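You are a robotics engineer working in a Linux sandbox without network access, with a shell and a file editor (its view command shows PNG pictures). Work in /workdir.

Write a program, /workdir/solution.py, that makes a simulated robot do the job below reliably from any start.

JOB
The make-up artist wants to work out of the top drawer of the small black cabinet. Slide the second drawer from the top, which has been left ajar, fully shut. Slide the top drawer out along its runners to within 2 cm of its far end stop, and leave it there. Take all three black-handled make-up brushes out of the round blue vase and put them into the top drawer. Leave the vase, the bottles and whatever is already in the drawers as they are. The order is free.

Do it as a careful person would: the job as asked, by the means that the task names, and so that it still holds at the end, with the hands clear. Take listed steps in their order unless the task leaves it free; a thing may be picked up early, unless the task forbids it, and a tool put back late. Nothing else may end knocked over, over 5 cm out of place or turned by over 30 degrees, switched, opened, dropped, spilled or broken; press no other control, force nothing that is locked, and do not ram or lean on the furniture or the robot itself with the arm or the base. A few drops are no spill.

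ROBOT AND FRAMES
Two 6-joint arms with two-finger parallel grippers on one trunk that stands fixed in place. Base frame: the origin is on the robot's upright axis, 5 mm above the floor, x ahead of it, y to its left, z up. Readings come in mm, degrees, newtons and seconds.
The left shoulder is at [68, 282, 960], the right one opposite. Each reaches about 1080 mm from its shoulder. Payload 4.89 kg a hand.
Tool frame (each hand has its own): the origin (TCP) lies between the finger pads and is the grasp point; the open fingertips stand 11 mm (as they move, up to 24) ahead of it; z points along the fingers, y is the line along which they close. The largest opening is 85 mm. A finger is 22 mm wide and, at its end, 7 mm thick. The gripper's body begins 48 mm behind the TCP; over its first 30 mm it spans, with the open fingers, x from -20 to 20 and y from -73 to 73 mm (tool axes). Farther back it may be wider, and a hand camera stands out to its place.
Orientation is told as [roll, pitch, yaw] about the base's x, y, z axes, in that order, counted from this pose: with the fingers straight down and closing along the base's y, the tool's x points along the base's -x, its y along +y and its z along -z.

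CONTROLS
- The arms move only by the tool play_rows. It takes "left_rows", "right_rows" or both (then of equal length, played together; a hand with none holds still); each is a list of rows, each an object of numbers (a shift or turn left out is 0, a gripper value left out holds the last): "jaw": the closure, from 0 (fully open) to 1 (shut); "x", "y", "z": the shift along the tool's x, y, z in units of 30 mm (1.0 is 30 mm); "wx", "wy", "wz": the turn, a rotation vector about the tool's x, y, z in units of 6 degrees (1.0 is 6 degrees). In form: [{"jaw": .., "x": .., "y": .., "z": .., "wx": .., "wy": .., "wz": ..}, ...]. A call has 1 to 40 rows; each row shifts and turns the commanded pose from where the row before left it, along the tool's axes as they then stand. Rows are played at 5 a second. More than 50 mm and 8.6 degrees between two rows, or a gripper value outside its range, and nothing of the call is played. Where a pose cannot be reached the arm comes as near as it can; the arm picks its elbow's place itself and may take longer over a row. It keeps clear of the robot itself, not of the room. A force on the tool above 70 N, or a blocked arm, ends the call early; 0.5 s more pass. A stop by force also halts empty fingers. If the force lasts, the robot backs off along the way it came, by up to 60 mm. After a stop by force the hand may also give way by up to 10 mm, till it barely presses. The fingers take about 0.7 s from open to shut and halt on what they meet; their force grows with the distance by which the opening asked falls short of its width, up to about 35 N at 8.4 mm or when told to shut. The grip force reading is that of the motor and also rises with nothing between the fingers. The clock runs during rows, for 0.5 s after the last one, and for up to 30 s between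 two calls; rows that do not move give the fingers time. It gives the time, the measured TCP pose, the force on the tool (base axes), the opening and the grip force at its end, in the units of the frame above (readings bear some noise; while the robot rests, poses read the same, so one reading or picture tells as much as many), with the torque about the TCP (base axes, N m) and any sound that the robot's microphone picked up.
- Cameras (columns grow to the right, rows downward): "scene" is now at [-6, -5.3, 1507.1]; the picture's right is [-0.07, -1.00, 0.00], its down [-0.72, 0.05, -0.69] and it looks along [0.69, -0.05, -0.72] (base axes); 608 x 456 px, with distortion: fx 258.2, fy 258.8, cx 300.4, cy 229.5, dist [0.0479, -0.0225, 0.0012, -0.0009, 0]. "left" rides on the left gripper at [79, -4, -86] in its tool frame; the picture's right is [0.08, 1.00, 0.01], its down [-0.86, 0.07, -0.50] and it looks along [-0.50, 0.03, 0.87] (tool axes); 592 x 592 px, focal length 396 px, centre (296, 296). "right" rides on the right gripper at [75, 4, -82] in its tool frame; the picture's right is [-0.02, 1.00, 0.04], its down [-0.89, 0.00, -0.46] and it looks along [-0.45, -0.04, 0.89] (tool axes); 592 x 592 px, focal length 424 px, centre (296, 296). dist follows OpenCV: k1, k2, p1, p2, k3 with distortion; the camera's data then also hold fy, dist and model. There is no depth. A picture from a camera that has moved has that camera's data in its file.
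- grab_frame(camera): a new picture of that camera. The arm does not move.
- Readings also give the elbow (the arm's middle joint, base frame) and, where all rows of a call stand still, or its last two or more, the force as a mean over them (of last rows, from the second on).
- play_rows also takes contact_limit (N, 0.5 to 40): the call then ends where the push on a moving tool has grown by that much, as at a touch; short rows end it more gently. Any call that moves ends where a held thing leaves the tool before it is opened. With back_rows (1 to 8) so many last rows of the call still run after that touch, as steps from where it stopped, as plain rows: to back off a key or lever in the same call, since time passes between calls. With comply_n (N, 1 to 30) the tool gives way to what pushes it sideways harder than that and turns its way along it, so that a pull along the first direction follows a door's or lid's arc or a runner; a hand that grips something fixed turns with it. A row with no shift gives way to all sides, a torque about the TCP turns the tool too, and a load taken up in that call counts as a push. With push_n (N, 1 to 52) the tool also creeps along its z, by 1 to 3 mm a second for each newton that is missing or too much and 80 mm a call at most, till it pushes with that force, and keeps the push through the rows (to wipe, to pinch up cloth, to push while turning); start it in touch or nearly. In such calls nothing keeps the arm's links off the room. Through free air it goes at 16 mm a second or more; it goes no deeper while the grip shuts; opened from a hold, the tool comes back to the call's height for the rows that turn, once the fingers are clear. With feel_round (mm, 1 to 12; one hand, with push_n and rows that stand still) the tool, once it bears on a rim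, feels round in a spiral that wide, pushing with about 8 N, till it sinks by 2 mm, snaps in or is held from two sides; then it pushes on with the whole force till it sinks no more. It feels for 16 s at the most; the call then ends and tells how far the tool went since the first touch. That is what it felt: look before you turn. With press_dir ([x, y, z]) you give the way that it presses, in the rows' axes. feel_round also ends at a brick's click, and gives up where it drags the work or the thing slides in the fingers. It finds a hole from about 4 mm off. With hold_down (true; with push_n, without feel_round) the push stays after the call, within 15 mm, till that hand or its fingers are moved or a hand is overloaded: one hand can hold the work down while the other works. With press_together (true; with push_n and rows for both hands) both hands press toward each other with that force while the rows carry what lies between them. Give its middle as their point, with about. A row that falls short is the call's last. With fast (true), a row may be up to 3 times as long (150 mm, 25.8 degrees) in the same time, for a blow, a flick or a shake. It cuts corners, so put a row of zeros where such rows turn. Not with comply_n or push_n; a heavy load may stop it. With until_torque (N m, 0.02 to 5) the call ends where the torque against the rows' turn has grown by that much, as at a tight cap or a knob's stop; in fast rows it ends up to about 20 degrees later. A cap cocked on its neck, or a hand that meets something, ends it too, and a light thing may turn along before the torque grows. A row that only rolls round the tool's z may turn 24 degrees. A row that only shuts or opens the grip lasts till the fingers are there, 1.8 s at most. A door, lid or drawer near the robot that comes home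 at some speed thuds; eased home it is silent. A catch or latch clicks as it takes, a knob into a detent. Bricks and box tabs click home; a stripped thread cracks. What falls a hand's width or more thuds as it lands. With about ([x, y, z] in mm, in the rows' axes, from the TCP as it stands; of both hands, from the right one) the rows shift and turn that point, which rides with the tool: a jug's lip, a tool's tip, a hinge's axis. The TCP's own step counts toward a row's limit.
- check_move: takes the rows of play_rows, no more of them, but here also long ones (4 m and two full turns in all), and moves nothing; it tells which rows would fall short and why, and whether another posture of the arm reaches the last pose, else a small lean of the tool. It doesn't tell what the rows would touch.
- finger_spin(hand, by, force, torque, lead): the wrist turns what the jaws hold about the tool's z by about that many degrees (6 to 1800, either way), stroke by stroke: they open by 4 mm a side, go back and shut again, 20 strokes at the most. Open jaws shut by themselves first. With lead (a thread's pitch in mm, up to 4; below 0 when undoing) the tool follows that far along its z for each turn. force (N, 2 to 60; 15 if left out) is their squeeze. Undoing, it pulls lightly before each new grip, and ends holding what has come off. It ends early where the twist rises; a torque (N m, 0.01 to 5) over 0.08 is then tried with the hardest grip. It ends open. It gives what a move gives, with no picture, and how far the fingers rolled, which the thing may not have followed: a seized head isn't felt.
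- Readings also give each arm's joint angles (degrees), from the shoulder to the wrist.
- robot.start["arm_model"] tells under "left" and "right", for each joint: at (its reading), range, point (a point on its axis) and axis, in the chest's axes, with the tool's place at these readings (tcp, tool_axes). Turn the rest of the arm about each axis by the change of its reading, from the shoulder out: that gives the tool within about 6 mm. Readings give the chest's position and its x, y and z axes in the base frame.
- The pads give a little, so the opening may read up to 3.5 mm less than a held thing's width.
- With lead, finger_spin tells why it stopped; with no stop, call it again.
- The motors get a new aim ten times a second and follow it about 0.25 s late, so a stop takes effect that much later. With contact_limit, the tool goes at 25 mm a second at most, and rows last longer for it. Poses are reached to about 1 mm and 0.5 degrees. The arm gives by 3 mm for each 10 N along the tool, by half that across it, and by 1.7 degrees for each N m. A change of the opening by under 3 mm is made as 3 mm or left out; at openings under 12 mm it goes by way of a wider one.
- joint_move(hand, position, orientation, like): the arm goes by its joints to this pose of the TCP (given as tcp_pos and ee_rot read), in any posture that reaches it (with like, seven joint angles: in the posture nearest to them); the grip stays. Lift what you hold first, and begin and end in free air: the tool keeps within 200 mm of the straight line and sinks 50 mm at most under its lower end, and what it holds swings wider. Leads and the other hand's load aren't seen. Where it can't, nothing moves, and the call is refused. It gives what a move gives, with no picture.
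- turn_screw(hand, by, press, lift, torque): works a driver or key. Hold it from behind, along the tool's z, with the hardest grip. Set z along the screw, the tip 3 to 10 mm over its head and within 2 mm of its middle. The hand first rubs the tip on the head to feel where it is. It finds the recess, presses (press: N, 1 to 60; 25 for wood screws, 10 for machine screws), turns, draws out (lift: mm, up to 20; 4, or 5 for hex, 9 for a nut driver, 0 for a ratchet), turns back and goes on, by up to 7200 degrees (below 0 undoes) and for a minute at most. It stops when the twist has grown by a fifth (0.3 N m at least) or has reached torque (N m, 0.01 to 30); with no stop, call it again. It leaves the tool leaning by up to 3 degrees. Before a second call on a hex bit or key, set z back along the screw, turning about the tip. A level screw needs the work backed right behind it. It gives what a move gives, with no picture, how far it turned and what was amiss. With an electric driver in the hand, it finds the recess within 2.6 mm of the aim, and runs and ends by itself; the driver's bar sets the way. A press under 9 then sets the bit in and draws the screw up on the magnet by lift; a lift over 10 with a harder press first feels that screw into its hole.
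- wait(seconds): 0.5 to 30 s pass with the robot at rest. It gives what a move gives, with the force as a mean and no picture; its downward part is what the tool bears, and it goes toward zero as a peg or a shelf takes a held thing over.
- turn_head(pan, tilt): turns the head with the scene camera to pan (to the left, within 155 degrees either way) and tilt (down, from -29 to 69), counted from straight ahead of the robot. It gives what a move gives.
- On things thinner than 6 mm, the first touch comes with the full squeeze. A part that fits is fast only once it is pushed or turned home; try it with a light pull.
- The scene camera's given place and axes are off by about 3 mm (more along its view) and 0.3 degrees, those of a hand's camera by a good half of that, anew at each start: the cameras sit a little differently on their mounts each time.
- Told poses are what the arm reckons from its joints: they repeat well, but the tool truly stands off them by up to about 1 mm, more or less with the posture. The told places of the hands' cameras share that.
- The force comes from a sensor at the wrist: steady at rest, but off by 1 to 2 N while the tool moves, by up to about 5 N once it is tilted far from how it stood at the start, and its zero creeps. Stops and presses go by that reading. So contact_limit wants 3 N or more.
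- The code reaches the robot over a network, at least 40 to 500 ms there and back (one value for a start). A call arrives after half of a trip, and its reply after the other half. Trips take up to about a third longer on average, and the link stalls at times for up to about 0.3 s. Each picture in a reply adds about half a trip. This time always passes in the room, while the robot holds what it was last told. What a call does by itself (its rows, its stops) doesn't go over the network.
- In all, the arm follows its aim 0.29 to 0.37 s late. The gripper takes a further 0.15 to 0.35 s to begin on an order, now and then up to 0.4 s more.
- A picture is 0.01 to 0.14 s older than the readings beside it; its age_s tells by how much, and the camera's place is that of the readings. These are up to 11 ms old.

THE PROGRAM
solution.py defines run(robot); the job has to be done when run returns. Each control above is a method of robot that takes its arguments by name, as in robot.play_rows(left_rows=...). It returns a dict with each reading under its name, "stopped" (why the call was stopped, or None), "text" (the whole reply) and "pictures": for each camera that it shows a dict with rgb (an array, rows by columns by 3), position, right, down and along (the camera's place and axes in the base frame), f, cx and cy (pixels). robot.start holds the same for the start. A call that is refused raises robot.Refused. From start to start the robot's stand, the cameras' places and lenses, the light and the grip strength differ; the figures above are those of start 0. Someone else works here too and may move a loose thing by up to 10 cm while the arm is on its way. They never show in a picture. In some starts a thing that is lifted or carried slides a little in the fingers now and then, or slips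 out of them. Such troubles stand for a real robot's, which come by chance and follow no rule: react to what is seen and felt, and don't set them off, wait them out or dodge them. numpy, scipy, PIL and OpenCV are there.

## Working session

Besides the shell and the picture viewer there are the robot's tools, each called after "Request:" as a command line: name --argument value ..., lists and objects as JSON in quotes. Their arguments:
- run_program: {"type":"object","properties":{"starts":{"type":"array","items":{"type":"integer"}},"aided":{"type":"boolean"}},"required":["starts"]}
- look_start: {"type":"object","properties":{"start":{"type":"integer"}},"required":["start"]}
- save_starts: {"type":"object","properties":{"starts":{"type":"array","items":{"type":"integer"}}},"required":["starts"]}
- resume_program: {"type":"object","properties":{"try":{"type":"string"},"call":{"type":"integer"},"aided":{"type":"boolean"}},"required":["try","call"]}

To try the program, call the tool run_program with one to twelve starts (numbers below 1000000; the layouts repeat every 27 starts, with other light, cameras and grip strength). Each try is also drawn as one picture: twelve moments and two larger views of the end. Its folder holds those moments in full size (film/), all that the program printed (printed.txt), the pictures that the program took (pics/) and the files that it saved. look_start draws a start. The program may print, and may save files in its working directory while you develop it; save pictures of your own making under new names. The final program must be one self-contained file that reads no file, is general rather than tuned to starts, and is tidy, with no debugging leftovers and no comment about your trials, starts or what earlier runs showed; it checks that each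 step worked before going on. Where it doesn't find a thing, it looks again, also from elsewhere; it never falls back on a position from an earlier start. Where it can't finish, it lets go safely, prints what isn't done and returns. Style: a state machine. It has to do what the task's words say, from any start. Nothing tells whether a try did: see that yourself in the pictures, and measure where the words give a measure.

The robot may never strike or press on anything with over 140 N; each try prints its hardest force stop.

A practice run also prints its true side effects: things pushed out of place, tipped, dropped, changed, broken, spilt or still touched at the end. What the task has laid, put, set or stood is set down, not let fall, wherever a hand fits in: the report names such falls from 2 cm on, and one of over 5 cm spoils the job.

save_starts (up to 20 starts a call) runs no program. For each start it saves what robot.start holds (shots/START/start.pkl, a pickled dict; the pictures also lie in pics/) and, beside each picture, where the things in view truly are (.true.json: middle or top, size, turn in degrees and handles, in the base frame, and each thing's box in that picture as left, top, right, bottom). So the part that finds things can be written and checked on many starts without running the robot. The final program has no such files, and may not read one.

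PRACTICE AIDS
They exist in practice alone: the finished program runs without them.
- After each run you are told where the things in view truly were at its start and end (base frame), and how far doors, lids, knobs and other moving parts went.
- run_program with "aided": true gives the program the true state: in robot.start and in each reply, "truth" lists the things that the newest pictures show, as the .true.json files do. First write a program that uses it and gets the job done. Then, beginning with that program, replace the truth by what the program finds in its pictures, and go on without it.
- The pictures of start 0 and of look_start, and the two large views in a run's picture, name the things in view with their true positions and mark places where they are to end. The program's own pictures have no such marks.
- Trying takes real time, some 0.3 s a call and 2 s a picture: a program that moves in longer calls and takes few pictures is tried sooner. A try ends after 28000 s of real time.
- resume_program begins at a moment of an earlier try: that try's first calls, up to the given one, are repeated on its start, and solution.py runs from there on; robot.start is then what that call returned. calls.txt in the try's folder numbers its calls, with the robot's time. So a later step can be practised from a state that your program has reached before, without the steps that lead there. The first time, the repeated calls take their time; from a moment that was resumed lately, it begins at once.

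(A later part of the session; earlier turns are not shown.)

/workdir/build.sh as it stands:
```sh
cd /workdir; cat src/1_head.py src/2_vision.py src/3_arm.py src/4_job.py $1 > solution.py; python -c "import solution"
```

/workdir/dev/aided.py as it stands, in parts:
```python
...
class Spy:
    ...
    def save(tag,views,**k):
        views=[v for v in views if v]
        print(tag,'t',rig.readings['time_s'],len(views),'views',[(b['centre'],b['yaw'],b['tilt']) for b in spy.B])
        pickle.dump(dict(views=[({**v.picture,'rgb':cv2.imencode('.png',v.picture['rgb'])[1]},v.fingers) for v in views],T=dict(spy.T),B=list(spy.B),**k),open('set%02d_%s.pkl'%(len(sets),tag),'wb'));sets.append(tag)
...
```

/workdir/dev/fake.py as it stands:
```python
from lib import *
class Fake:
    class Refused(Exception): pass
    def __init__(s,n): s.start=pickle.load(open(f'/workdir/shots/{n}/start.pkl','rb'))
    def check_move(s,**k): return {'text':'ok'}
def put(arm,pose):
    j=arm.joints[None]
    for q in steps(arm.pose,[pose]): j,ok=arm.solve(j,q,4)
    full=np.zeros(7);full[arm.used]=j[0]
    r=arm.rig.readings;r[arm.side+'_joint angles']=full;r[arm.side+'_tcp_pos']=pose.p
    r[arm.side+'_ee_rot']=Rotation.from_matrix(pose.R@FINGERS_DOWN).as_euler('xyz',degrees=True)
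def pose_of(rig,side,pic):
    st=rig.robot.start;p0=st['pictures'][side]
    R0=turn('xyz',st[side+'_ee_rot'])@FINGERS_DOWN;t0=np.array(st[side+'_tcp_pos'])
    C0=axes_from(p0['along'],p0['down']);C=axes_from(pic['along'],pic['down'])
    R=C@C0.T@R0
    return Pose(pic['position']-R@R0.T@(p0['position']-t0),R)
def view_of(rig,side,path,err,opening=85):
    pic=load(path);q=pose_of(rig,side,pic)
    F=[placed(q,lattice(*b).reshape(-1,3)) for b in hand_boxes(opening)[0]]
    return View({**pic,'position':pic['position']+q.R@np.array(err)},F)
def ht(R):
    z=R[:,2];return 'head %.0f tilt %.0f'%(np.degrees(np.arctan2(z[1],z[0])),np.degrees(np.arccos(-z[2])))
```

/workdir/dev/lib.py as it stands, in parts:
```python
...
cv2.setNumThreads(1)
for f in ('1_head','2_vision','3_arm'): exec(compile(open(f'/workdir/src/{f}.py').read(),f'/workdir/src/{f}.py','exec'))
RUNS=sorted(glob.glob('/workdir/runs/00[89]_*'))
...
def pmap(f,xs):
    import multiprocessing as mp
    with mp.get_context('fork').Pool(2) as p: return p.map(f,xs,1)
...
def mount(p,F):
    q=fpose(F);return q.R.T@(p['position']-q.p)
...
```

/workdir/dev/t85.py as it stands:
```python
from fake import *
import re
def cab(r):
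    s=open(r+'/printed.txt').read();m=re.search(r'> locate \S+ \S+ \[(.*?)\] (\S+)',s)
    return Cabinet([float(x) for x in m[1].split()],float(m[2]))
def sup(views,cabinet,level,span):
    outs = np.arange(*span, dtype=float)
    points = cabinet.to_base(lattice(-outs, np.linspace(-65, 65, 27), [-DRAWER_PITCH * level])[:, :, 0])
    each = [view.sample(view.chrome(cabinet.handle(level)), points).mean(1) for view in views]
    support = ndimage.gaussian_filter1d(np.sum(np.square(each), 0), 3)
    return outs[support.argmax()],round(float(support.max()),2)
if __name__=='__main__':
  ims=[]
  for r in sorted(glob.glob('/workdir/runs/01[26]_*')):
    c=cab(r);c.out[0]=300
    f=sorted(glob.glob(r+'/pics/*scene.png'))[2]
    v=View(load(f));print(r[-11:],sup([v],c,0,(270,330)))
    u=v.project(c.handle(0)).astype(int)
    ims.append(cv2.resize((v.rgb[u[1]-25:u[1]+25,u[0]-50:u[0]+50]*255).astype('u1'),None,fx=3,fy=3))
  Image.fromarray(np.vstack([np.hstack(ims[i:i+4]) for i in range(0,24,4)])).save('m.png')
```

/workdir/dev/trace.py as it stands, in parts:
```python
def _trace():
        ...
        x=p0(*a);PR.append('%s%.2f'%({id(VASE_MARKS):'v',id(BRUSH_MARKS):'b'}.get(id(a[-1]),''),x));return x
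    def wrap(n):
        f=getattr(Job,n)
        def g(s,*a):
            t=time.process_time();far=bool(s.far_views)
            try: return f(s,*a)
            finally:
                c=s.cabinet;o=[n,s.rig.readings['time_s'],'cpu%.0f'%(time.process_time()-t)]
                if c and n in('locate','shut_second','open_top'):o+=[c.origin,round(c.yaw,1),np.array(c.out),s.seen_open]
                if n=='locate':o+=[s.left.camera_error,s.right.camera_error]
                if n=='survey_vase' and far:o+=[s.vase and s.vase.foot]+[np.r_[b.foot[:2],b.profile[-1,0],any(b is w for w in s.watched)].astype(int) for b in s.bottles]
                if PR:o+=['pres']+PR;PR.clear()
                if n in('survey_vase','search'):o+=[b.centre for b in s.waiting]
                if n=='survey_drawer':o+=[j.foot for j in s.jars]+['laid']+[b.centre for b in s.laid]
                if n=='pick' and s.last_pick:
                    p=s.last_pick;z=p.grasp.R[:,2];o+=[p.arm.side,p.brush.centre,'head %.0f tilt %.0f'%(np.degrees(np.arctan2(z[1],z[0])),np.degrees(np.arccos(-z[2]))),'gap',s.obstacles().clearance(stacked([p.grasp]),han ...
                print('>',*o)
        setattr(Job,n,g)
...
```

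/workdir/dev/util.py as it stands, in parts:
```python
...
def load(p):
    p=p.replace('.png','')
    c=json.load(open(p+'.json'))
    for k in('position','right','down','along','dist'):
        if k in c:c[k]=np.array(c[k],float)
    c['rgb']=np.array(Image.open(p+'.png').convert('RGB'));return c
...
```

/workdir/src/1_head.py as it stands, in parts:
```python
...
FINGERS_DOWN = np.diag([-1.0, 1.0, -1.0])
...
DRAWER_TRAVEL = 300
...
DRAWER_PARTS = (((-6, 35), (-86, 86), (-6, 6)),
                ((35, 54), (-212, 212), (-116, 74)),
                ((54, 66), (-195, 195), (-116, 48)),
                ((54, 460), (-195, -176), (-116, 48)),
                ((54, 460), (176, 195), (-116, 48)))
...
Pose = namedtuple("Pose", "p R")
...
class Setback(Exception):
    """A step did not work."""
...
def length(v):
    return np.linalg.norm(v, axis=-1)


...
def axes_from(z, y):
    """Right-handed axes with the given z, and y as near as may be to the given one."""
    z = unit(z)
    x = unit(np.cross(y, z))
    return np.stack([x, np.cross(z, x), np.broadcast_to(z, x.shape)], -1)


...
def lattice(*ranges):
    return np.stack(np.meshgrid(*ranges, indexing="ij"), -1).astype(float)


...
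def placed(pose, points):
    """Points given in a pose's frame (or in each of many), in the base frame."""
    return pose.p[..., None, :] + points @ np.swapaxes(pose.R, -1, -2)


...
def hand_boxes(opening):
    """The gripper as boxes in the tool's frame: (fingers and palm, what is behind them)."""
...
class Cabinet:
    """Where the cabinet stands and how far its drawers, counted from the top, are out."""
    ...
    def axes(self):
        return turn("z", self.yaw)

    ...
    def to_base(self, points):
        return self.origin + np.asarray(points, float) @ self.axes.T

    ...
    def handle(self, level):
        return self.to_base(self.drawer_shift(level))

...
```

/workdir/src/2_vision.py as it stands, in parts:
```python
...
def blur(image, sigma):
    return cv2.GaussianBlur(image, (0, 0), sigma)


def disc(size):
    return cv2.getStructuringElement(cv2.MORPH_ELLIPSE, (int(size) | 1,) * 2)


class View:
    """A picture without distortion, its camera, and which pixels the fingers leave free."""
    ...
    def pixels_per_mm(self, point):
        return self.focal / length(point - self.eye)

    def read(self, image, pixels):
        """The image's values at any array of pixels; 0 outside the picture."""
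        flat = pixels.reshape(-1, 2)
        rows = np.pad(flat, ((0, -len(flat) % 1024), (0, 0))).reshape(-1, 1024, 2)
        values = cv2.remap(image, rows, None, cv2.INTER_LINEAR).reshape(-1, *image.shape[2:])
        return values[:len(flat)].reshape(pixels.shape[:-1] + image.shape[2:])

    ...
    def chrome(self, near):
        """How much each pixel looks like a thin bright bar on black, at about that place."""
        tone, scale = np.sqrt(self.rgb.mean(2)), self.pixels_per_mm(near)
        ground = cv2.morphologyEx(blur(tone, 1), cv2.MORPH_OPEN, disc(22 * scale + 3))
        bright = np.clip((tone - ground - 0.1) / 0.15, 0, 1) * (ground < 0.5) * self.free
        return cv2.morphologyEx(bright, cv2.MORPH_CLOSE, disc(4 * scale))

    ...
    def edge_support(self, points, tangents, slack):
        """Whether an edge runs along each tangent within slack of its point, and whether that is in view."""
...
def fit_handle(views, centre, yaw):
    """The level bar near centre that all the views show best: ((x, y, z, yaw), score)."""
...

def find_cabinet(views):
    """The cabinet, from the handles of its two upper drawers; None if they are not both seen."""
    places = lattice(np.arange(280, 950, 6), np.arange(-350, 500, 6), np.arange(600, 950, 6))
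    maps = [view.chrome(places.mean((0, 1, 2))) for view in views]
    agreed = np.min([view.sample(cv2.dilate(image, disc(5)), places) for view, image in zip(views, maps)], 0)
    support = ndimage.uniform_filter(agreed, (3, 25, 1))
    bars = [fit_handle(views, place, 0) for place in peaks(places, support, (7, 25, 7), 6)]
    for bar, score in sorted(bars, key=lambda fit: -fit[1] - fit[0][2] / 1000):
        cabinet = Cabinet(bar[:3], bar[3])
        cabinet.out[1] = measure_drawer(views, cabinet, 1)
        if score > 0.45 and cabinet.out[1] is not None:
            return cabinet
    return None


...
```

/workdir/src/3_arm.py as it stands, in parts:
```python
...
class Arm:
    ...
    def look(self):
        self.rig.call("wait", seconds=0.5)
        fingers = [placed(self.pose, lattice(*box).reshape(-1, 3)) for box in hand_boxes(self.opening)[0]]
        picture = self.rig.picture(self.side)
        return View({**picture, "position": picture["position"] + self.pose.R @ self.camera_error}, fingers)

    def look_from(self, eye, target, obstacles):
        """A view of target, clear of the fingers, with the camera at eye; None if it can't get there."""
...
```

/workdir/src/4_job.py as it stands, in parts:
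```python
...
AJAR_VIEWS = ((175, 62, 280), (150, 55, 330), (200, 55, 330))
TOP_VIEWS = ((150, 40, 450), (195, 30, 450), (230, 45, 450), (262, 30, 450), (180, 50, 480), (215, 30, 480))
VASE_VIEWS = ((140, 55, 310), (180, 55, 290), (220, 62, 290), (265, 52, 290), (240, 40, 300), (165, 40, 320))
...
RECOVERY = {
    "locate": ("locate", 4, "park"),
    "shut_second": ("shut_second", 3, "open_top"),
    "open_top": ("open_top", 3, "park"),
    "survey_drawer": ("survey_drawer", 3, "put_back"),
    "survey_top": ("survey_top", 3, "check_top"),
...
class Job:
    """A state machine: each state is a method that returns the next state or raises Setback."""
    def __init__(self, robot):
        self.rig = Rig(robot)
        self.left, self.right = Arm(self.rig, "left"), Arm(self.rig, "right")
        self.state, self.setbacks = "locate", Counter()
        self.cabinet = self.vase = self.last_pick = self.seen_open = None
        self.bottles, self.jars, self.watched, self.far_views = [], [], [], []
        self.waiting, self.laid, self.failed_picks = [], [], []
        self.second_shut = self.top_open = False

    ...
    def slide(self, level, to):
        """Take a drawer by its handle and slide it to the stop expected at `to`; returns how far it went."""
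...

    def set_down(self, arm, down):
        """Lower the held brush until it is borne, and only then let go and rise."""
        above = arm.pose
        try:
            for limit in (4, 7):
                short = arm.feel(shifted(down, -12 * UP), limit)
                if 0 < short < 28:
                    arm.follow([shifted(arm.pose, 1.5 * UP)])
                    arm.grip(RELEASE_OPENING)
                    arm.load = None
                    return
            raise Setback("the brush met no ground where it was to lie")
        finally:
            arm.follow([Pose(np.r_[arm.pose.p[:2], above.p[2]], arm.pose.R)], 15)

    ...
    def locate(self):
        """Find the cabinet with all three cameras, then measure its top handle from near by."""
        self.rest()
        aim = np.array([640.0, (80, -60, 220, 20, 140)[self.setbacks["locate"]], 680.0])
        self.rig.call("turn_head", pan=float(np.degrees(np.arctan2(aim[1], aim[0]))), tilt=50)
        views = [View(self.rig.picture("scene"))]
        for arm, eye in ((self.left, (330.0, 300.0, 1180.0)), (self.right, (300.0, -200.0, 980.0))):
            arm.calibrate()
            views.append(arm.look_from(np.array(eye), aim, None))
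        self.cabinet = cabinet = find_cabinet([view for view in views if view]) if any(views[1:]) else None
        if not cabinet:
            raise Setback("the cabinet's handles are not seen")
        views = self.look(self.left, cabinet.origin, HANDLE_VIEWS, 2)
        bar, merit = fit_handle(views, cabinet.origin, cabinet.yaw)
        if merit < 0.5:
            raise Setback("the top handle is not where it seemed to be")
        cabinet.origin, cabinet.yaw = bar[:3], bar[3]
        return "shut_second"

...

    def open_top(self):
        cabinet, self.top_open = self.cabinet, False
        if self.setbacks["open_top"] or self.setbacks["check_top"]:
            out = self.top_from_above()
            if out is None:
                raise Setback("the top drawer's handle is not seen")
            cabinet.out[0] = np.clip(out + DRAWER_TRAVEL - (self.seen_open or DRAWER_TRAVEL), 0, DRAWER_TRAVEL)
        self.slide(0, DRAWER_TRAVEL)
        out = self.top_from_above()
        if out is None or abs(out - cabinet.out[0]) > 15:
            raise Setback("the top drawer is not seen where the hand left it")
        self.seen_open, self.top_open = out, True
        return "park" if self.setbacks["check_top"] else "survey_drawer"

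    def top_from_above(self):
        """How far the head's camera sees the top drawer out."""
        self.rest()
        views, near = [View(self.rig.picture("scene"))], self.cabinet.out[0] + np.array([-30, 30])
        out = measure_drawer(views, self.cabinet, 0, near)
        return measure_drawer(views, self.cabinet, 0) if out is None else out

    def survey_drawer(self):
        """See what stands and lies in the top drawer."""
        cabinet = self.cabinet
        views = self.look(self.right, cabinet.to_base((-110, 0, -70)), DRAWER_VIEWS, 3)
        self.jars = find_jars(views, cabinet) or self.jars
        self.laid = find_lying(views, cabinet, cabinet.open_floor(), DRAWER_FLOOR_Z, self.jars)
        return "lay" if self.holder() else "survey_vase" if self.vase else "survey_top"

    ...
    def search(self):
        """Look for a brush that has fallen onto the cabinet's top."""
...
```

View /workdir/dev/m.png

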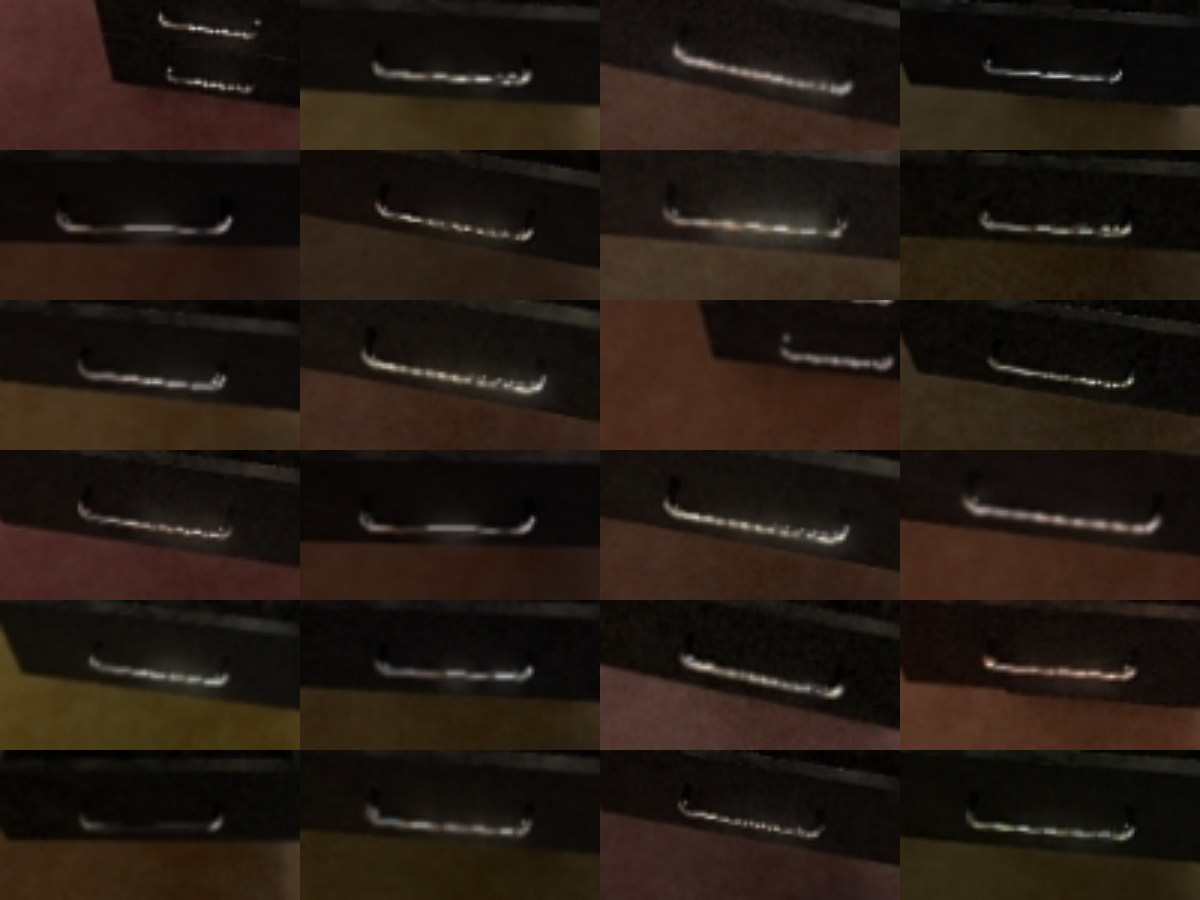

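```bash
cd /workdir/dev && cat >> fake.py <<'EOF'
import re
class Rec:
    """views of a recorded unaided run"""
    def __init__(s,r):
        s.r=r;s.txt=open(r+'/printed.txt').read()
        m=re.search(r'> locate \S+ \S+ \[(.*?)\] (\S+) \[(.*?)\] None \[(.*?)\] \[(.*?)\]',s.txt);fl=lambda t:np.array([float(x) for x in t.split()])
        s.cab=Cabinet(fl(m[1]),float(m[2]));s.cab.out=list(fl(m[3]));s.err={'left':fl(m[4]),'right':fl(m[5])}
        s.files=sorted(glob.glob(r+'/pics/*.png'))[3:];s.mount={}
        for side,sg in(('left',1),('right',-1)):
            f=[f for f in s.files if side in f][0];s.files.remove(f);p=load(f)
            s.mount[side]=Pose(FINGERS_DOWN@(p['position']-(400,440*sg,1150)),FINGERS_DOWN@axes_from(p['along'],p['down']))
    def view(s,i,opening=85):
        f=s.files[i];pic=load(f);side=f[:-4].split('_')[-1]
        if side=='scene':return View(pic)
        m=s.mount[side];R=axes_from(pic['along'],pic['down'])@m.R.T;q=Pose(pic['position']-R@m.p,R)
        return View({**pic,'position':pic['position']+R@s.err[side]},[placed(q,lattice(*b).reshape(-1,3)) for b in hand_boxes(opening)[0]])
EOF
cat > t_h.py <<'EOF'
from fake import *
import lib
from t85 import sup
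def mk(lo,span):
    def chrome(self, near):
        tone, scale = np.sqrt(self.rgb.mean(2)), self.pixels_per_mm(near)
        ground = cv2.morphologyEx(blur(tone, 1), cv2.MORPH_OPEN, disc(22 * scale + 3))
        bright = np.clip((tone - ground - lo) / span, 0, 1) * (ground < 0.5) * self.free
        return cv2.morphologyEx(bright, cv2.MORPH_CLOSE, disc(4 * scale))
    return chrome
def one(r):
    R=Rec(r);V=[R.view(i) for i in range(8)];o=[r[-11:]]
    for par in((.1,.15),(.05,.15)):
        View.chrome=mk(*par);c=copy.deepcopy(R.cab)
        f=find_cabinet(V[:3])
        s1=fit_handle(V[:3],c.origin,c.yaw)[1];b,s2=fit_handle(V[3:5],c.origin,c.yaw)
        a=sup(V[:3],c,1,(-40,330));aj=sup(V[5:6],c,1,(-40,330));c.out[1]=0
        sh=[sup(V[6:7],c,l,(-25,25)) for l in(1,2)];c.out[0]=300
        t=sup(V[7:8],c,0,(270,330))
        o+=['| %s %.2f %.1f %.2f'%(f and '%.0f'%length(f.origin-c.origin),s1,length(b[:3]-c.origin),s2)]+['%d:%.2f'%x for x in[a,aj,*sh,t]]
    return ' '.join(o)
for l in pmap(one,sorted(glob.glob('/workdir/runs/01[26]_*'))):print(l)
EOF
python t_h.py
```

```text
012_start54 | 4 0.65 0.3 0.84 96:2.00 97:0.85 2:0.91 0:0.92 298:0.06 | 5 0.72 0.2 0.86 96:2.24 97:0.89 1:0.95 0:0.95 298:0.08
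012_start55 | 5 0.78 0.1 0.85 98:2.46 98:0.90 0:0.97 0:0.94 298:0.68 | 4 0.82 0.4 0.87 98:2.66 98:0.92 0:0.98 0:0.97 298:0.80
012_start56 | 6 0.75 0.2 0.85 127:1.94 128:0.90 1:0.87 0:0.85 296:0.72 | 6 0.79 0.5 0.87 127:2.22 128:0.92 2:0.90 0:0.92 296:0.83
012_start57 | 5 0.59 0.1 0.85 138:1.66 140:0.86 0:0.97 -1:0.94 295:0.56 | 5 0.65 1.4 0.87 139:1.82 140:0.89 0:0.98 -1:0.96 295:0.66
012_start60 | 7 0.71 0.4 0.83 105:1.76 104:0.85 1:0.94 -1:0.91 302:0.31 | 6 0.77 1.0 0.86 105:2.03 104:0.88 1:0.96 -1:0.93 302:0.45
012_start61 | 13 0.55 0.2 0.84 114:1.45 114:0.90 1:0.96 0:0.94 297:0.35 | 13 0.60 0.1 0.86 114:1.65 114:0.93 1:0.98 0:0.96 297:0.52
012_start62 | 4 0.65 0.1 0.84 107:1.85 107:0.88 1:0.88 0:0.76 299:0.46 | 4 0.72 0.1 0.86 107:2.10 107:0.90 1:0.91 0:0.85 299:0.62
012_start63 | 7 0.75 0.1 0.84 99:2.31 99:0.85 1:0.95 0:0.92 301:0.60 | 9 0.79 0.1 0.86 99:2.49 99:0.89 1:0.97 0:0.95 301:0.70
012_start64 | 5 0.75 0.3 0.85 111:2.01 109:0.88 0:0.93 -1:0.91 305:0.65 | 5 0.79 1.4 0.87 111:2.21 109:0.90 0:0.95 -1:0.95 305:0.76
012_start65 | 2 0.72 0.1 0.84 133:1.77 133:0.88 1:0.94 0:0.84 299:0.58 | 2 0.77 0.2 0.86 133:2.02 133:0.90 1:0.96 0:0.92 299:0.70
012_start66 | 4 0.59 0.2 0.83 139:1.15 139:0.90 0:0.97 0:0.90 277:0.08 | 4 0.63 0.1 0.84 140:1.38 139:0.92 0:0.97 0:0.93 277:0.09
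012_start67 | 10 0.67 0.1 0.83 142:1.21 143:0.89 1:0.96 0:0.92 297:0.59 | 10 0.72 0.3 0.84 142:1.48 143:0.91 1:0.97 0:0.93 297:0.69
016_start54 | 5 0.65 0.2 0.83 96:2.04 97:0.84 1:0.93 -1:0.92 298:0.47 | 5 0.72 0.1 0.85 96:2.30 97:0.89 1:0.96 0:0.95 298:0.62
016_start60 | 5 0.70 0.4 0.83 105:1.88 104:0.86 1:0.90 1:0.65 302:0.32 | 5 0.77 0.1 0.86 105:2.13 104:0.89 1:0.92 1:0.76 302:0.46
016_start65 | 1 0.72 0.1 0.84 133:1.82 133:0.88 1:0.94 0:0.84 299:0.60 | 1 0.77 0.2 0.85 133:2.06 133:0.91 1:0.96 0:0.93 299:0.72
016_start66 | 4 0.59 0.2 0.83 139:1.19 139:0.89 0:0.96 0:0.89 293:0.72 | 4 0.63 0.2 0.84 139:1.40 138:0.92 0:0.97 0:0.93 293:0.80
016_start81 | 3 0.66 0.1 0.84 96:1.86 96:0.83 -1:0.94 -2:0.91 297:0.64 | 3 0.71 0.6 0.86 96:2.18 96:0.88 -1:0.96 -2:0.94 297:0.80
016_start82 | 3 0.64 0.1 0.84 98:2.02 98:0.86 0:0.95 -1:0.92 296:0.60 | 3 0.70 0.0 0.86 98:2.18 98:0.89 0:0.97 -1:0.94 296:0.77
016_start83 | 3 0.80 0.3 0.84 129:2.45 128:0.90 0:0.96 -1:0.93 300:0.82 | 3 0.82 0.1 0.85 129:2.59 128:0.92 0:0.97 -1:0.94 300:0.89
016_start84 | 7 0.60 0.0 0.82 140:1.49 140:0.89 1:0.96 0:0.91 291:0.71 | 6 0.65 0.2 0.84 140:1.67 140:0.91 1:0.97 0:0.93 291:0.81
016_start85 | 4 0.65 0.2 0.82 137:1.56 139:0.84 1:0.95 1:0.90 299:0.01 | 4 0.76 0.5 0.84 137:1.71 139:0.87 1:0.97 1:0.94 299:0.07
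016_start86 | 1 0.63 0.0 0.83 128:1.63 129:0.83 1:0.90 0:0.91 298:0.51 | 1 0.68 1.2 0.86 128:1.89 129:0.87 1:0.93 0:0.94 299:0.68
016_start88 | 8 0.53 0.1 0.83 114:1.58 114:0.83 0:0.94 -1:0.92 296:0.43 | 8 0.59 0.1 0.85 114:1.81 114:0.89 0:0.96 -1:0.95 296:0.60
016_start89 | 7 0.62 0.2 0.84 108:1.93 107:0.86 0:0.95 0:0.64 302:0.56 | 6 0.68 0.2 0.86 108:2.21 107:0.90 0:0.96 -1:0.87 302:0.67
```

```bash
cd /workdir/dev && cat > t_e.py <<'EOF'
from fake import *
outs=np.arange(200,340.)
def prof(v,c,x,z,w,slack):
    pts=c.to_base(lattice(x-outs,np.linspace(-w,w,27),[z])[:,:,0])
    s,f=v.edge_support(pts,c.axes[:,1],slack);return s.mean(1)
def one(r):
    R=Rec(r);V=[R.view(i) for i in range(7,11)];c=R.cab
    return [[prof(v,c,*l) for l in((0,0,65,3),(35,-116,200,1.5),(35,74,200,1.5))] for v in V]
rs=[r for r in sorted(glob.glob('/workdir/runs/01[26]_*')) if not any(k in r for k in('12_start54','12_start66','85'))]
A=np.array(pmap(one,rs))
im=np.full((4*200,3*420,3),255,'u1')
for a in A:
  for i in range(4):
    for j in range(3):
        cv2.polylines(im,[np.c_[j*420+(outs-200)*3,i*200+170-a[i,j]*160].astype('i4')],False,(0,0,200),1)
        cv2.line(im,(j*420+300,i*200),(j*420+300,i*200+200),(255,0,0))
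R=Rec(rs[0]);b=np.hstack([cv2.resize((R.view(i).rgb*255).astype('u1'),(420,420)) for i in(8,9,10)])
Image.fromarray(np.vstack([im,b])).save('m.png')
EOF
python t_e.py
```

```text
(no output)
```

View /workdir/dev/m.png

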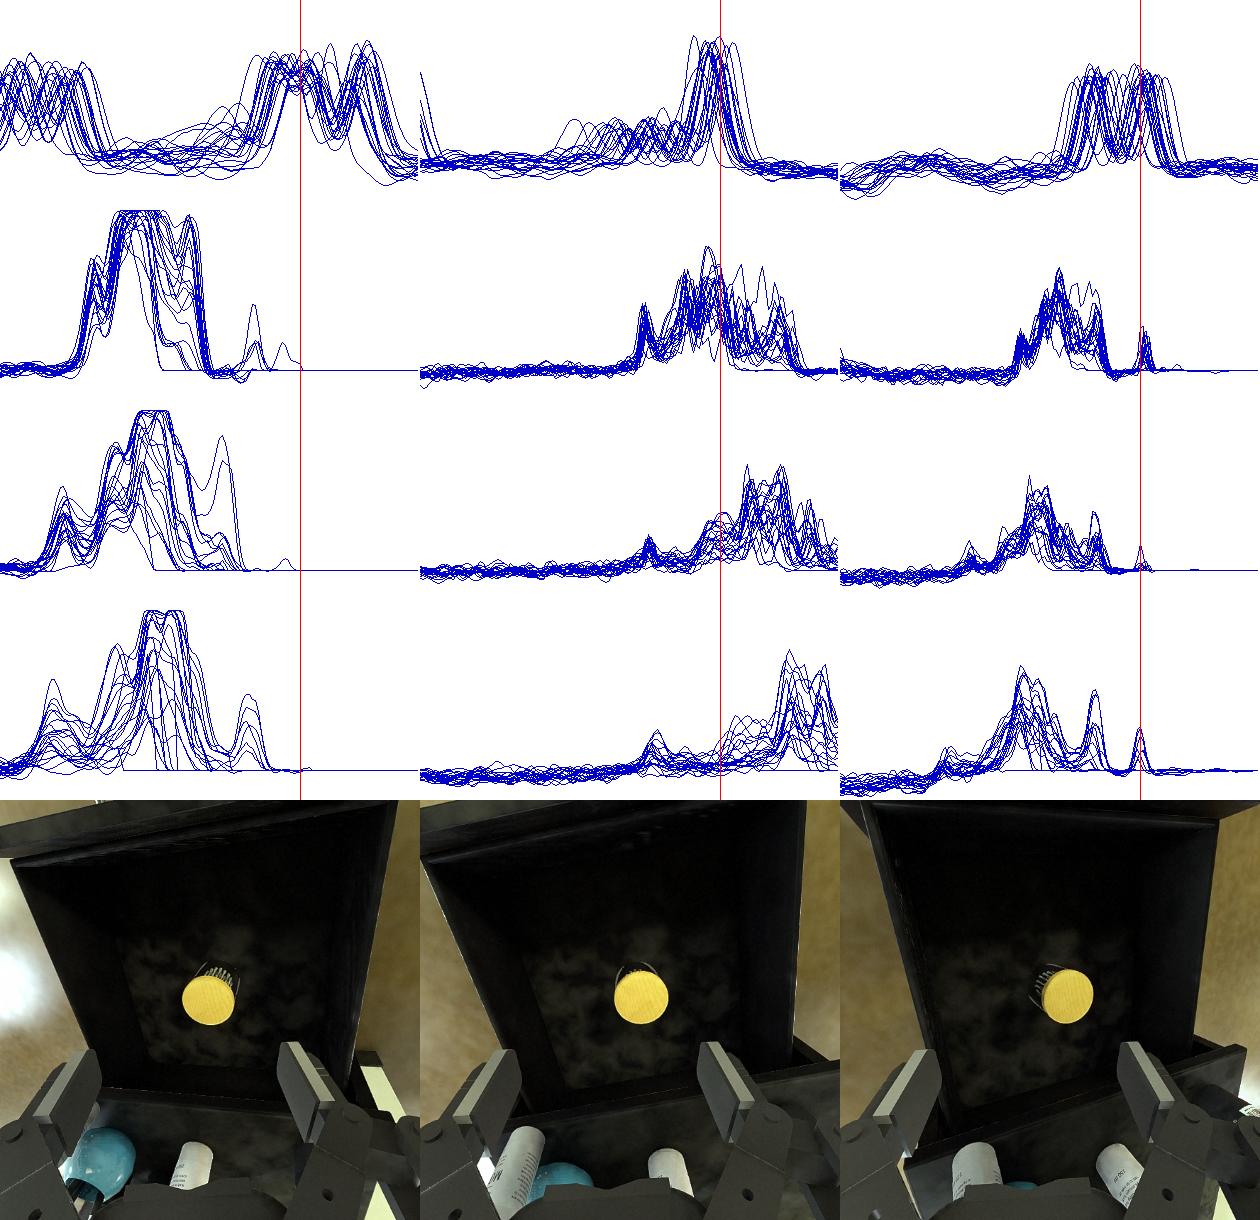

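```bash
cd /workdir && cat > dev/ed.py <<'EOF'
def sub(f,a,b):
    s=open(f).read();assert s.count(a)==1,(f,a,s.count(a));open(f,'w').write(s.replace(a,b))
H,V,A,J=['/workdir/src/'+x+'.py' for x in('1_head','2_vision','3_arm','4_job')];T='/workdir/dev/trace.py'
EOF
cd dev; python - <<'EOF'
from ed import *
sub(V,"(tone - ground - 0.1) / 0.15","(tone - ground - 0.05) / 0.15")
sub(V,'''def find_cabinet(views):''','''def measure_top_drawer(views, cabinet):
    """How far the top drawer is out, by the edges of its handle and front from above; None if not seen."""
    outs, support = np.arange(-20.0, DRAWER_TRAVEL + 30), []
    for (xs, (_, half), zs), z in zip(DRAWER_PARTS, (0, DRAWER_PARTS[1][2][1])):
        for x in xs if z else (-5, 5):
            points = cabinet.to_base(lattice(x - outs, np.linspace(-0.8, 0.8, 27) * half, [z])[:, :, 0])
            support += [view.edge_support(points, cabinet.axes[:, 1], 1.5)[0].mean(1) for view in views]
    support = np.mean(support, 0)
    return outs[support.argmax()] if support.max() > 0.2 else None


def find_cabinet(views):''')
sub(J,'''TOP_VIEWS =''','''FRONT_VIEWS = ((265, 76, 380), (95, 80, 380), (200, 86, 420), (275, 62, 420), (85, 66, 420))
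TOP_VIEWS =''')
sub(J,"self.cabinet = self.vase = self.last_pick = self.seen_open = None","self.cabinet = self.vase = self.last_pick = None")
s=open(J).read()
a=s.index("    def open_top(self):");b=s.index("    def survey_drawer(self):")
s=s[:a]+'''    def open_top(self):
        cabinet, self.top_open = self.cabinet, False
        if self.setbacks["open_top"] or self.setbacks["check_top"]:
            cabinet.out[0] = self.top_drawer_out()
        self.slide(0, DRAWER_TRAVEL)
        self.confirm_top_open()
        return "park" if self.setbacks["check_top"] else "survey_drawer"

'''+s[b:]
open(J,'w').write(s)
sub(J,'''    def set_down(self, arm, down):''','''    def top_drawer_out(self):
        out = measure_top_drawer(self.look(self.right, self.cabinet.handle(0), FRONT_VIEWS, 2), self.cabinet)
        if out is None:
            raise Setback("the top drawer's front is not seen")
        return out

    def confirm_top_open(self):
        self.top_open = abs(self.top_drawer_out() - self.cabinet.out[0]) < 10
        if not self.top_open:
            raise Setback("the top drawer is not seen at its stop")

    def set_down(self, arm, down):''')
sub(J,'''        out = self.top_from_above()
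        self.top_open = out is not None and out > self.seen_open - 10
        if not self.top_open:
            raise Setback("the top drawer is no longer seen at its stop")
''','''        self.confirm_top_open()
''')
sub(J,'''        aim = np.array([640.0, (80, -60, 220, 20, 140)[self.setbacks["locate"]], 680.0])
''','''        swerve = (0, -1, 1, -0.5, 0.5)[self.setbacks["locate"]]
        aim = np.array([640.0, 80 + 140 * swerve, 680.0])
''')
sub(J,"arm.look_from(np.array(eye), aim, None)","arm.look_from(eye + np.array([0, 70 * swerve, 60 * abs(swerve)]), aim, None)")
sub(V,"if score > 0.45 and","if score > 0.42 and")
sub(T,",s.seen_open]",",None]")
sub(T,"    def wrap(n):","""    global measure_top_drawer
    m0=measure_top_drawer
    def measure_top_drawer(*a):
        x=m0(*a);PR.append('out%s'%x);return x
    def wrap(n):""")
EOF
cat > stop_open.py <<'EOF'
Job.survey_drawer=lambda s:None
RECOVERY['open_top']=('open_top',0,None)
EOF
cd ..; sh build.sh "dev/trace.py dev/stop_open.py"
```

```text
(no output)
```

Request:
run_program --starts '[85,90,91,92,94]'

```text
start 85: the program ran to its end; ended at 90 s after 63 calls; force stops 0; side effects: none; picture: runs/017_start85/film.png
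truly, at the start (base frame, mm): black cabinet second drawer middle [685.0, 214.0, 520.0], slid to 137.7 (shut 0.0, open 300.0); black cabinet top drawer middle [822.0, 231.0, 709.0], slid to 0.0 (shut 0.0, open 300.0); make-up brush middle [754.0, 86.0, 934.0], turned -164.0 degrees; make-up brush middle [789.0, 102.0, 934.0], turned 53.0 degrees; make-up brush middle [790.0, 67.0, 934.0], turned -38.0 degrees; mousse bottle middle [715.0, 37.0, 918.0], turned -35.0 degrees; smoothing lotion bottle middle [730.0, 285.0, 964.0], turned 68.0 degrees; globe vase middle [776.0, 84.0, 896.0], turned -6.0 degrees; volume lotion bottle middle [866.0, 75.0, 985.0], turned -3.0 degrees; scalp tonic bottle middle [797.0, 203.0, 933.0], turned -23.0 degrees; texture lotion bottle middle [877.0, 158.0, 980.0], turned -21.0 degrees; tea tree lotion bottle middle [936.0, 94.0, 935.0], turned 27.0 degrees
truly, at the end (base frame, mm): black cabinet second drawer middle [822.0, 231.0, 520.0], slid to -0.0 (shut 0.0, open 300.0); black cabinet top drawer middle [524.0, 195.0, 709.0], slid to 300.0 (shut 0.0, open 300.0); make-up brush middle [754.0, 86.0, 934.0], turned -164.0 degrees; inside of the black cabinet top drawer top [591.0, 203.0, 656.0], turned 7.0 degrees; make-up brush middle [789.0, 102.0, 934.0], turned 53.0 degrees; make-up brush middle [790.0, 67.0, 934.0], turned -38.0 degrees; smoothing lotion bottle middle [730.0, 285.0, 964.0], turned 68.0 degrees; cotton bud pot middle [591.0, 203.0, 707.0], turned 7.0 degrees; mousse bottle middle [715.0, 37.0, 918.0], turned -35.0 degrees; scalp tonic bottle middle [797.0, 203.0, 933.0], turned -23.0 degrees; globe vase middle [776.0, 84.0, 896.0], turned -6.0 degrees
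truly, parts that move: black cabinet second drawer slides from 0 (shut) to 300 (open) mm: 137.7 at the start, -0 to 137.9 on the way, -0 at the end; black cabinet top drawer slides from 0 (shut) to 300 (open) mm: 0 at the start, 0 to 300 on the way, 300 at the end; black cabinet third drawer slides from 0 (shut) to 300 (open) mm: 0 at the start, 0 to 0 on the way, 0 at the end

start 90: the program ran to its end; ended at 110 s after 63 calls; force stops 0; side effects: none; picture: runs/017_start90/film.png
truly, at the start (base frame, mm): black cabinet second drawer middle [720.0, 127.0, 531.0], slid to 98.1 (shut 0.0, open 300.0); black cabinet top drawer middle [818.0, 134.0, 721.0], slid to 0.0 (shut 0.0, open 300.0); make-up brush middle [747.0, -23.0, 946.0], turned -179.0 degrees; make-up brush middle [774.0, 5.0, 946.0], turned 76.0 degrees; make-up brush middle [784.0, -32.0, 946.0], turned -44.0 degrees; mousse bottle middle [698.0, -36.0, 937.0], turned -36.0 degrees; globe vase middle [769.0, -16.0, 907.0], turned 16.0 degrees; volume lotion bottle middle [855.0, -24.0, 986.0], turned -6.0 degrees; scalp tonic bottle middle [786.0, 119.0, 945.0], turned -51.0 degrees; smoothing lotion bottle middle [788.0, 222.0, 978.0], turned 44.0 degrees; texture lotion bottle middle [860.0, 108.0, 991.0], turned 26.0 degrees; tea tree lotion bottle middle [919.0, 20.0, 940.0], turned 9.0 degrees
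truly, at the end (base frame, mm): black cabinet second drawer middle [818.0, 134.0, 531.0], slid to 0.1 (shut 0.0, open 300.0); black cabinet top drawer middle [519.0, 111.0, 721.0], slid to 300.0 (shut 0.0, open 300.0); make-up brush middle [747.0, -23.0, 946.0], turned -179.0 degrees; inside of the black cabinet top drawer top [587.0, 116.0, 668.0], turned 4.0 degrees; make-up brush middle [774.0, 5.0, 946.0], turned 76.0 degrees; make-up brush middle [784.0, -32.0, 946.0], turned -44.0 degrees; mousse bottle middle [698.0, -36.0, 937.0], turned -36.0 degrees; cotton bud pot middle [587.0, 116.0, 713.0], turned 4.0 degrees; scalp tonic bottle middle [786.0, 119.0, 945.0], turned -51.0 degrees; smoothing lotion bottle middle [788.0, 222.0, 978.0], turned 44.0 degrees; globe vase middle [769.0, -16.0, 907.0], turned 16.0 degrees
truly, parts that move: black cabinet second drawer slides from 0 (shut) to 300 (open) mm: 98.1 at the start, 0 to 99.1 on the way, 0.1 at the end; black cabinet top drawer slides from 0 (shut) to 300 (open) mm: 0 at the start, 0 to 300 on the way, 300 at the end; black cabinet third drawer slides from 0 (shut) to 300 (open) mm: 0 at the start, 0 to 0 on the way, 0 at the end

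start 91: the program ran to its end; ended at 92 s after 65 calls; force stops 0; side effects: none; picture: runs/017_start91/film.png
truly, at the start (base frame, mm): black cabinet second drawer middle [738.0, 111.0, 525.0], slid to 108.2 (shut 0.0, open 300.0); black cabinet top drawer middle [847.0, 112.0, 715.0], slid to 0.0 (shut 0.0, open 300.0); make-up brush middle [767.0, -51.0, 940.0], turned -163.0 degrees; make-up brush middle [793.0, -23.0, 940.0], turned 76.0 degrees; make-up brush middle [804.0, -60.0, 940.0], turned -43.0 degrees; smoothing lotion bottle middle [761.0, 186.0, 971.0], turned 43.0 degrees; mousse bottle middle [721.0, -5.0, 924.0], turned -42.0 degrees; scalp tonic bottle middle [803.0, 121.0, 942.0], turned -44.0 degrees; globe vase middle [788.0, -45.0, 901.0], turned 17.0 degrees
truly, at the end (base frame, mm): black cabinet second drawer middle [846.0, 112.0, 525.0], slid to 0.2 (shut 0.0, open 300.0); black cabinet top drawer middle [547.0, 108.0, 715.0], slid to 300.0 (shut 0.0, open 300.0); make-up brush middle [767.0, -51.0, 940.0], turned -163.0 degrees; inside of the black cabinet top drawer top [614.0, 109.0, 662.0], turned 1.0 degrees; make-up brush middle [793.0, -23.0, 940.0], turned 76.0 degrees; make-up brush middle [804.0, -60.0, 940.0], turned -43.0 degrees; smoothing lotion bottle middle [761.0, 186.0, 971.0], turned 43.0 degrees; mousse bottle middle [721.0, -5.0, 924.0], turned -42.0 degrees; cotton bud pot middle [614.0, 109.0, 707.0], turned 1.0 degrees; scalp tonic bottle middle [803.0, 121.0, 942.0], turned -44.0 degrees
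truly, parts that move: black cabinet second drawer slides from 0 (shut) to 300 (open) mm: 108.2 at the start, 0.2 to 108.5 on the way, 0.2 at the end; black cabinet top drawer slides from 0 (shut) to 300 (open) mm: 0 at the start, 0 to 300 on the way, 300 at the end; black cabinet third drawer slides from 0 (shut) to 300 (open) mm: 0 at the start, 0 to 0 on the way, 0 at the end

start 92: the program ran to its end; ended at 92 s after 63 calls; force stops 0; side effects: none; picture: runs/017_start92/film.png
truly, at the start (base frame, mm): black cabinet second drawer middle [692.0, 24.0, 529.0], slid to 132.6 (shut 0.0, open 300.0); black cabinet top drawer middle [825.0, 14.0, 718.0], slid to 0.0 (shut 0.0, open 300.0); make-up brush middle [733.0, -131.0, 944.0], turned 165.0 degrees; make-up brush middle [770.0, -121.0, 944.0], turned 45.0 degrees; make-up brush middle [760.0, -158.0, 944.0], turned -75.0 degrees; mousse bottle middle [683.0, -94.0, 929.0], turned -75.0 degrees; globe vase middle [754.0, -137.0, 905.0], turned -15.0 degrees; smoothing lotion bottle middle [823.0, 147.0, 976.0], turned 64.0 degrees; scalp tonic bottle middle [749.0, 18.0, 944.0], turned -53.0 degrees; volume lotion bottle middle [838.0, -147.0, 986.0], turned -14.0 degrees; texture lotion bottle middle [828.0, -47.0, 979.0], turned 0.0 degrees; tea tree lotion bottle middle [908.0, -123.0, 938.0], turned 12.0 degrees
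truly, at the end (base frame, mm): black cabinet second drawer middle [825.0, 14.0, 529.0], slid to -0.0 (shut 0.0, open 300.0); black cabinet top drawer middle [525.0, 36.0, 718.0], slid to 300.0 (shut 0.0, open 300.0); make-up brush middle [733.0, -131.0, 944.0], turned 165.0 degrees; inside of the black cabinet top drawer top [593.0, 31.0, 665.0], turned -4.0 degrees; make-up brush middle [770.0, -121.0, 944.0], turned 45.0 degrees; make-up brush middle [760.0, -158.0, 944.0], turned -75.0 degrees; mousse bottle middle [683.0, -94.0, 929.0], turned -75.0 degrees; scalp tonic bottle middle [749.0, 18.0, 944.0], turned -53.0 degrees; cotton bud pot middle [593.0, 31.0, 710.0], turned -4.0 degrees
truly, parts that move: black cabinet second drawer slides from 0 (shut) to 300 (open) mm: 132.6 at the start, 0 to 133.5 on the way, -0 at the end; black cabinet top drawer slides from 0 (shut) to 300 (open) mm: 0 at the start, 0 to 300 on the way, 300 at the end; black cabinet third drawer slides from 0 (shut) to 300 (open) mm: 0 at the start, 0 to 0 on the way, 0 at the end

start 94: the program ran to its end; ended at 106 s after 63 calls; force stops 0; side effects: none; picture: runs/017_start94/film.png
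truly, at the start (base frame, mm): black cabinet second drawer middle [728.0, 126.0, 522.0], slid to 142.1 (shut 0.0, open 300.0); black cabinet top drawer middle [870.0, 120.0, 711.0], slid to 0.0 (shut 0.0, open 300.0); make-up brush middle [779.0, -26.0, 937.0], turned 177.0 degrees; make-up brush middle [813.0, -9.0, 937.0], turned 57.0 degrees; make-up brush middle [811.0, -47.0, 937.0], turned -63.0 degrees; smoothing lotion bottle middle [776.0, 267.0, 965.0], turned 69.0 degrees; mousse bottle middle [729.0, -34.0, 926.0], turned -43.0 degrees; scalp tonic bottle middle [844.0, 114.0, 941.0], turned -45.0 degrees; globe vase middle [801.0, -27.0, 898.0], turned -3.0 degrees
truly, at the end (base frame, mm): black cabinet second drawer middle [870.0, 120.0, 522.0], slid to 0.0 (shut 0.0, open 300.0); black cabinet top drawer middle [570.0, 133.0, 711.0], slid to 300.0 (shut 0.0, open 300.0); make-up brush middle [779.0, -26.0, 937.0], turned 177.0 degrees; inside of the black cabinet top drawer top [637.0, 130.0, 658.0], turned -3.0 degrees; make-up brush middle [813.0, -9.0, 937.0], turned 57.0 degrees; make-up brush middle [811.0, -47.0, 937.0], turned -63.0 degrees; smoothing lotion bottle middle [776.0, 267.0, 965.0], turned 69.0 degrees; mousse bottle middle [729.0, -34.0, 926.0], turned -43.0 degrees; cotton bud pot middle [637.0, 130.0, 706.0], turned -3.0 degrees; scalp tonic bottle middle [844.0, 114.0, 941.0], turned -45.0 degrees; globe vase middle [801.0, -27.0, 898.0], turned -3.0 degrees
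truly, parts that move: black cabinet second drawer slides from 0 (shut) to 300 (open) mm: 142.1 at the start, 0 to 142.9 on the way, 0 at the end; black cabinet top drawer slides from 0 (shut) to 300 (open) mm: 0 at the start, 0 to 300 on the way, 300 at the end; black cabinet third drawer slides from 0 (shut) to 300 (open) mm: 0 at the start, 0 to 0 on the way, 0 at the end
```

```bash
cd /workdir/dev && grep -h 'open_top' ../runs/017*/printed.txt | cut -c1-200; cat > t_e.py <<'EOF'
from fake import *
outs=np.arange(200,340.)
def prof(v,c,x,z,w,slack):
    pts=c.to_base(lattice(x-outs,np.linspace(-w,w,27),[z])[:,:,0])
    s,f=v.edge_support(pts,c.axes[:,1],slack);return s.mean(1)
def one(r):
    R=Rec(r);V=[R.view(i) for i in range(7,9)];c=R.cab
    a=np.array([[prof(v,c,*l,1.5) for l in((-5,0,68),(5,0,68),(35,74,170),(54,74,170))] for v in V]).mean(0)
    return [(a[0]+a[1])/2,a[2],a[3],a.mean(0)]
rs=sorted(glob.glob('/workdir/runs/017_*'))
A=np.array(pmap(one,rs))
im=np.full((2*200,3*420,3),255,'u1')
for a in A:
    for k in range(4):
        i,j=divmod(k,3)
        cv2.polylines(im,[np.c_[j*420+(outs-200)*3,i*200+170-a[k]*160].astype('i4')],False,(0,0,200),1)
        cv2.line(im,(j*420+300,i*200),(j*420+300,i*200+200),(255,0,0))
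print(A[:,3].max(1)*100)
b=np.hstack([cv2.resize((Rec(rs[k]).view(i).rgb*255).astype('u1'),(420,420)) for k,i in((0,7),(0,8),(3,7))])
Image.fromarray(np.vstack([im,b])).save('m.png')
EOF
python t_e.py
```

```text
> open_top 90.0 cpu0 [630.3 211.  759.4] 7.2 [299.9   0.    0. ] None pres out301.0
> open_top 109.2 cpu0 [626.9 121.2 771. ] 5.1 [299.8   0.    0. ] None pres out304.0
> open_top 92.0 cpu0 [655.4 111.6 764.3] 0.7 [300.   0.   0.] None pres out300.0
> open_top 91.4 cpu0 [633.4  29.7 767.7] -3.6 [299.5   0.    0. ] None pres out304.0
> open_top 105.5 cpu0 [678.6 130.1 760.3] -2.7 [299.1   0.    0. ] None pres out304.0
[52.  54.3 55.4 52.5 48.2]
```

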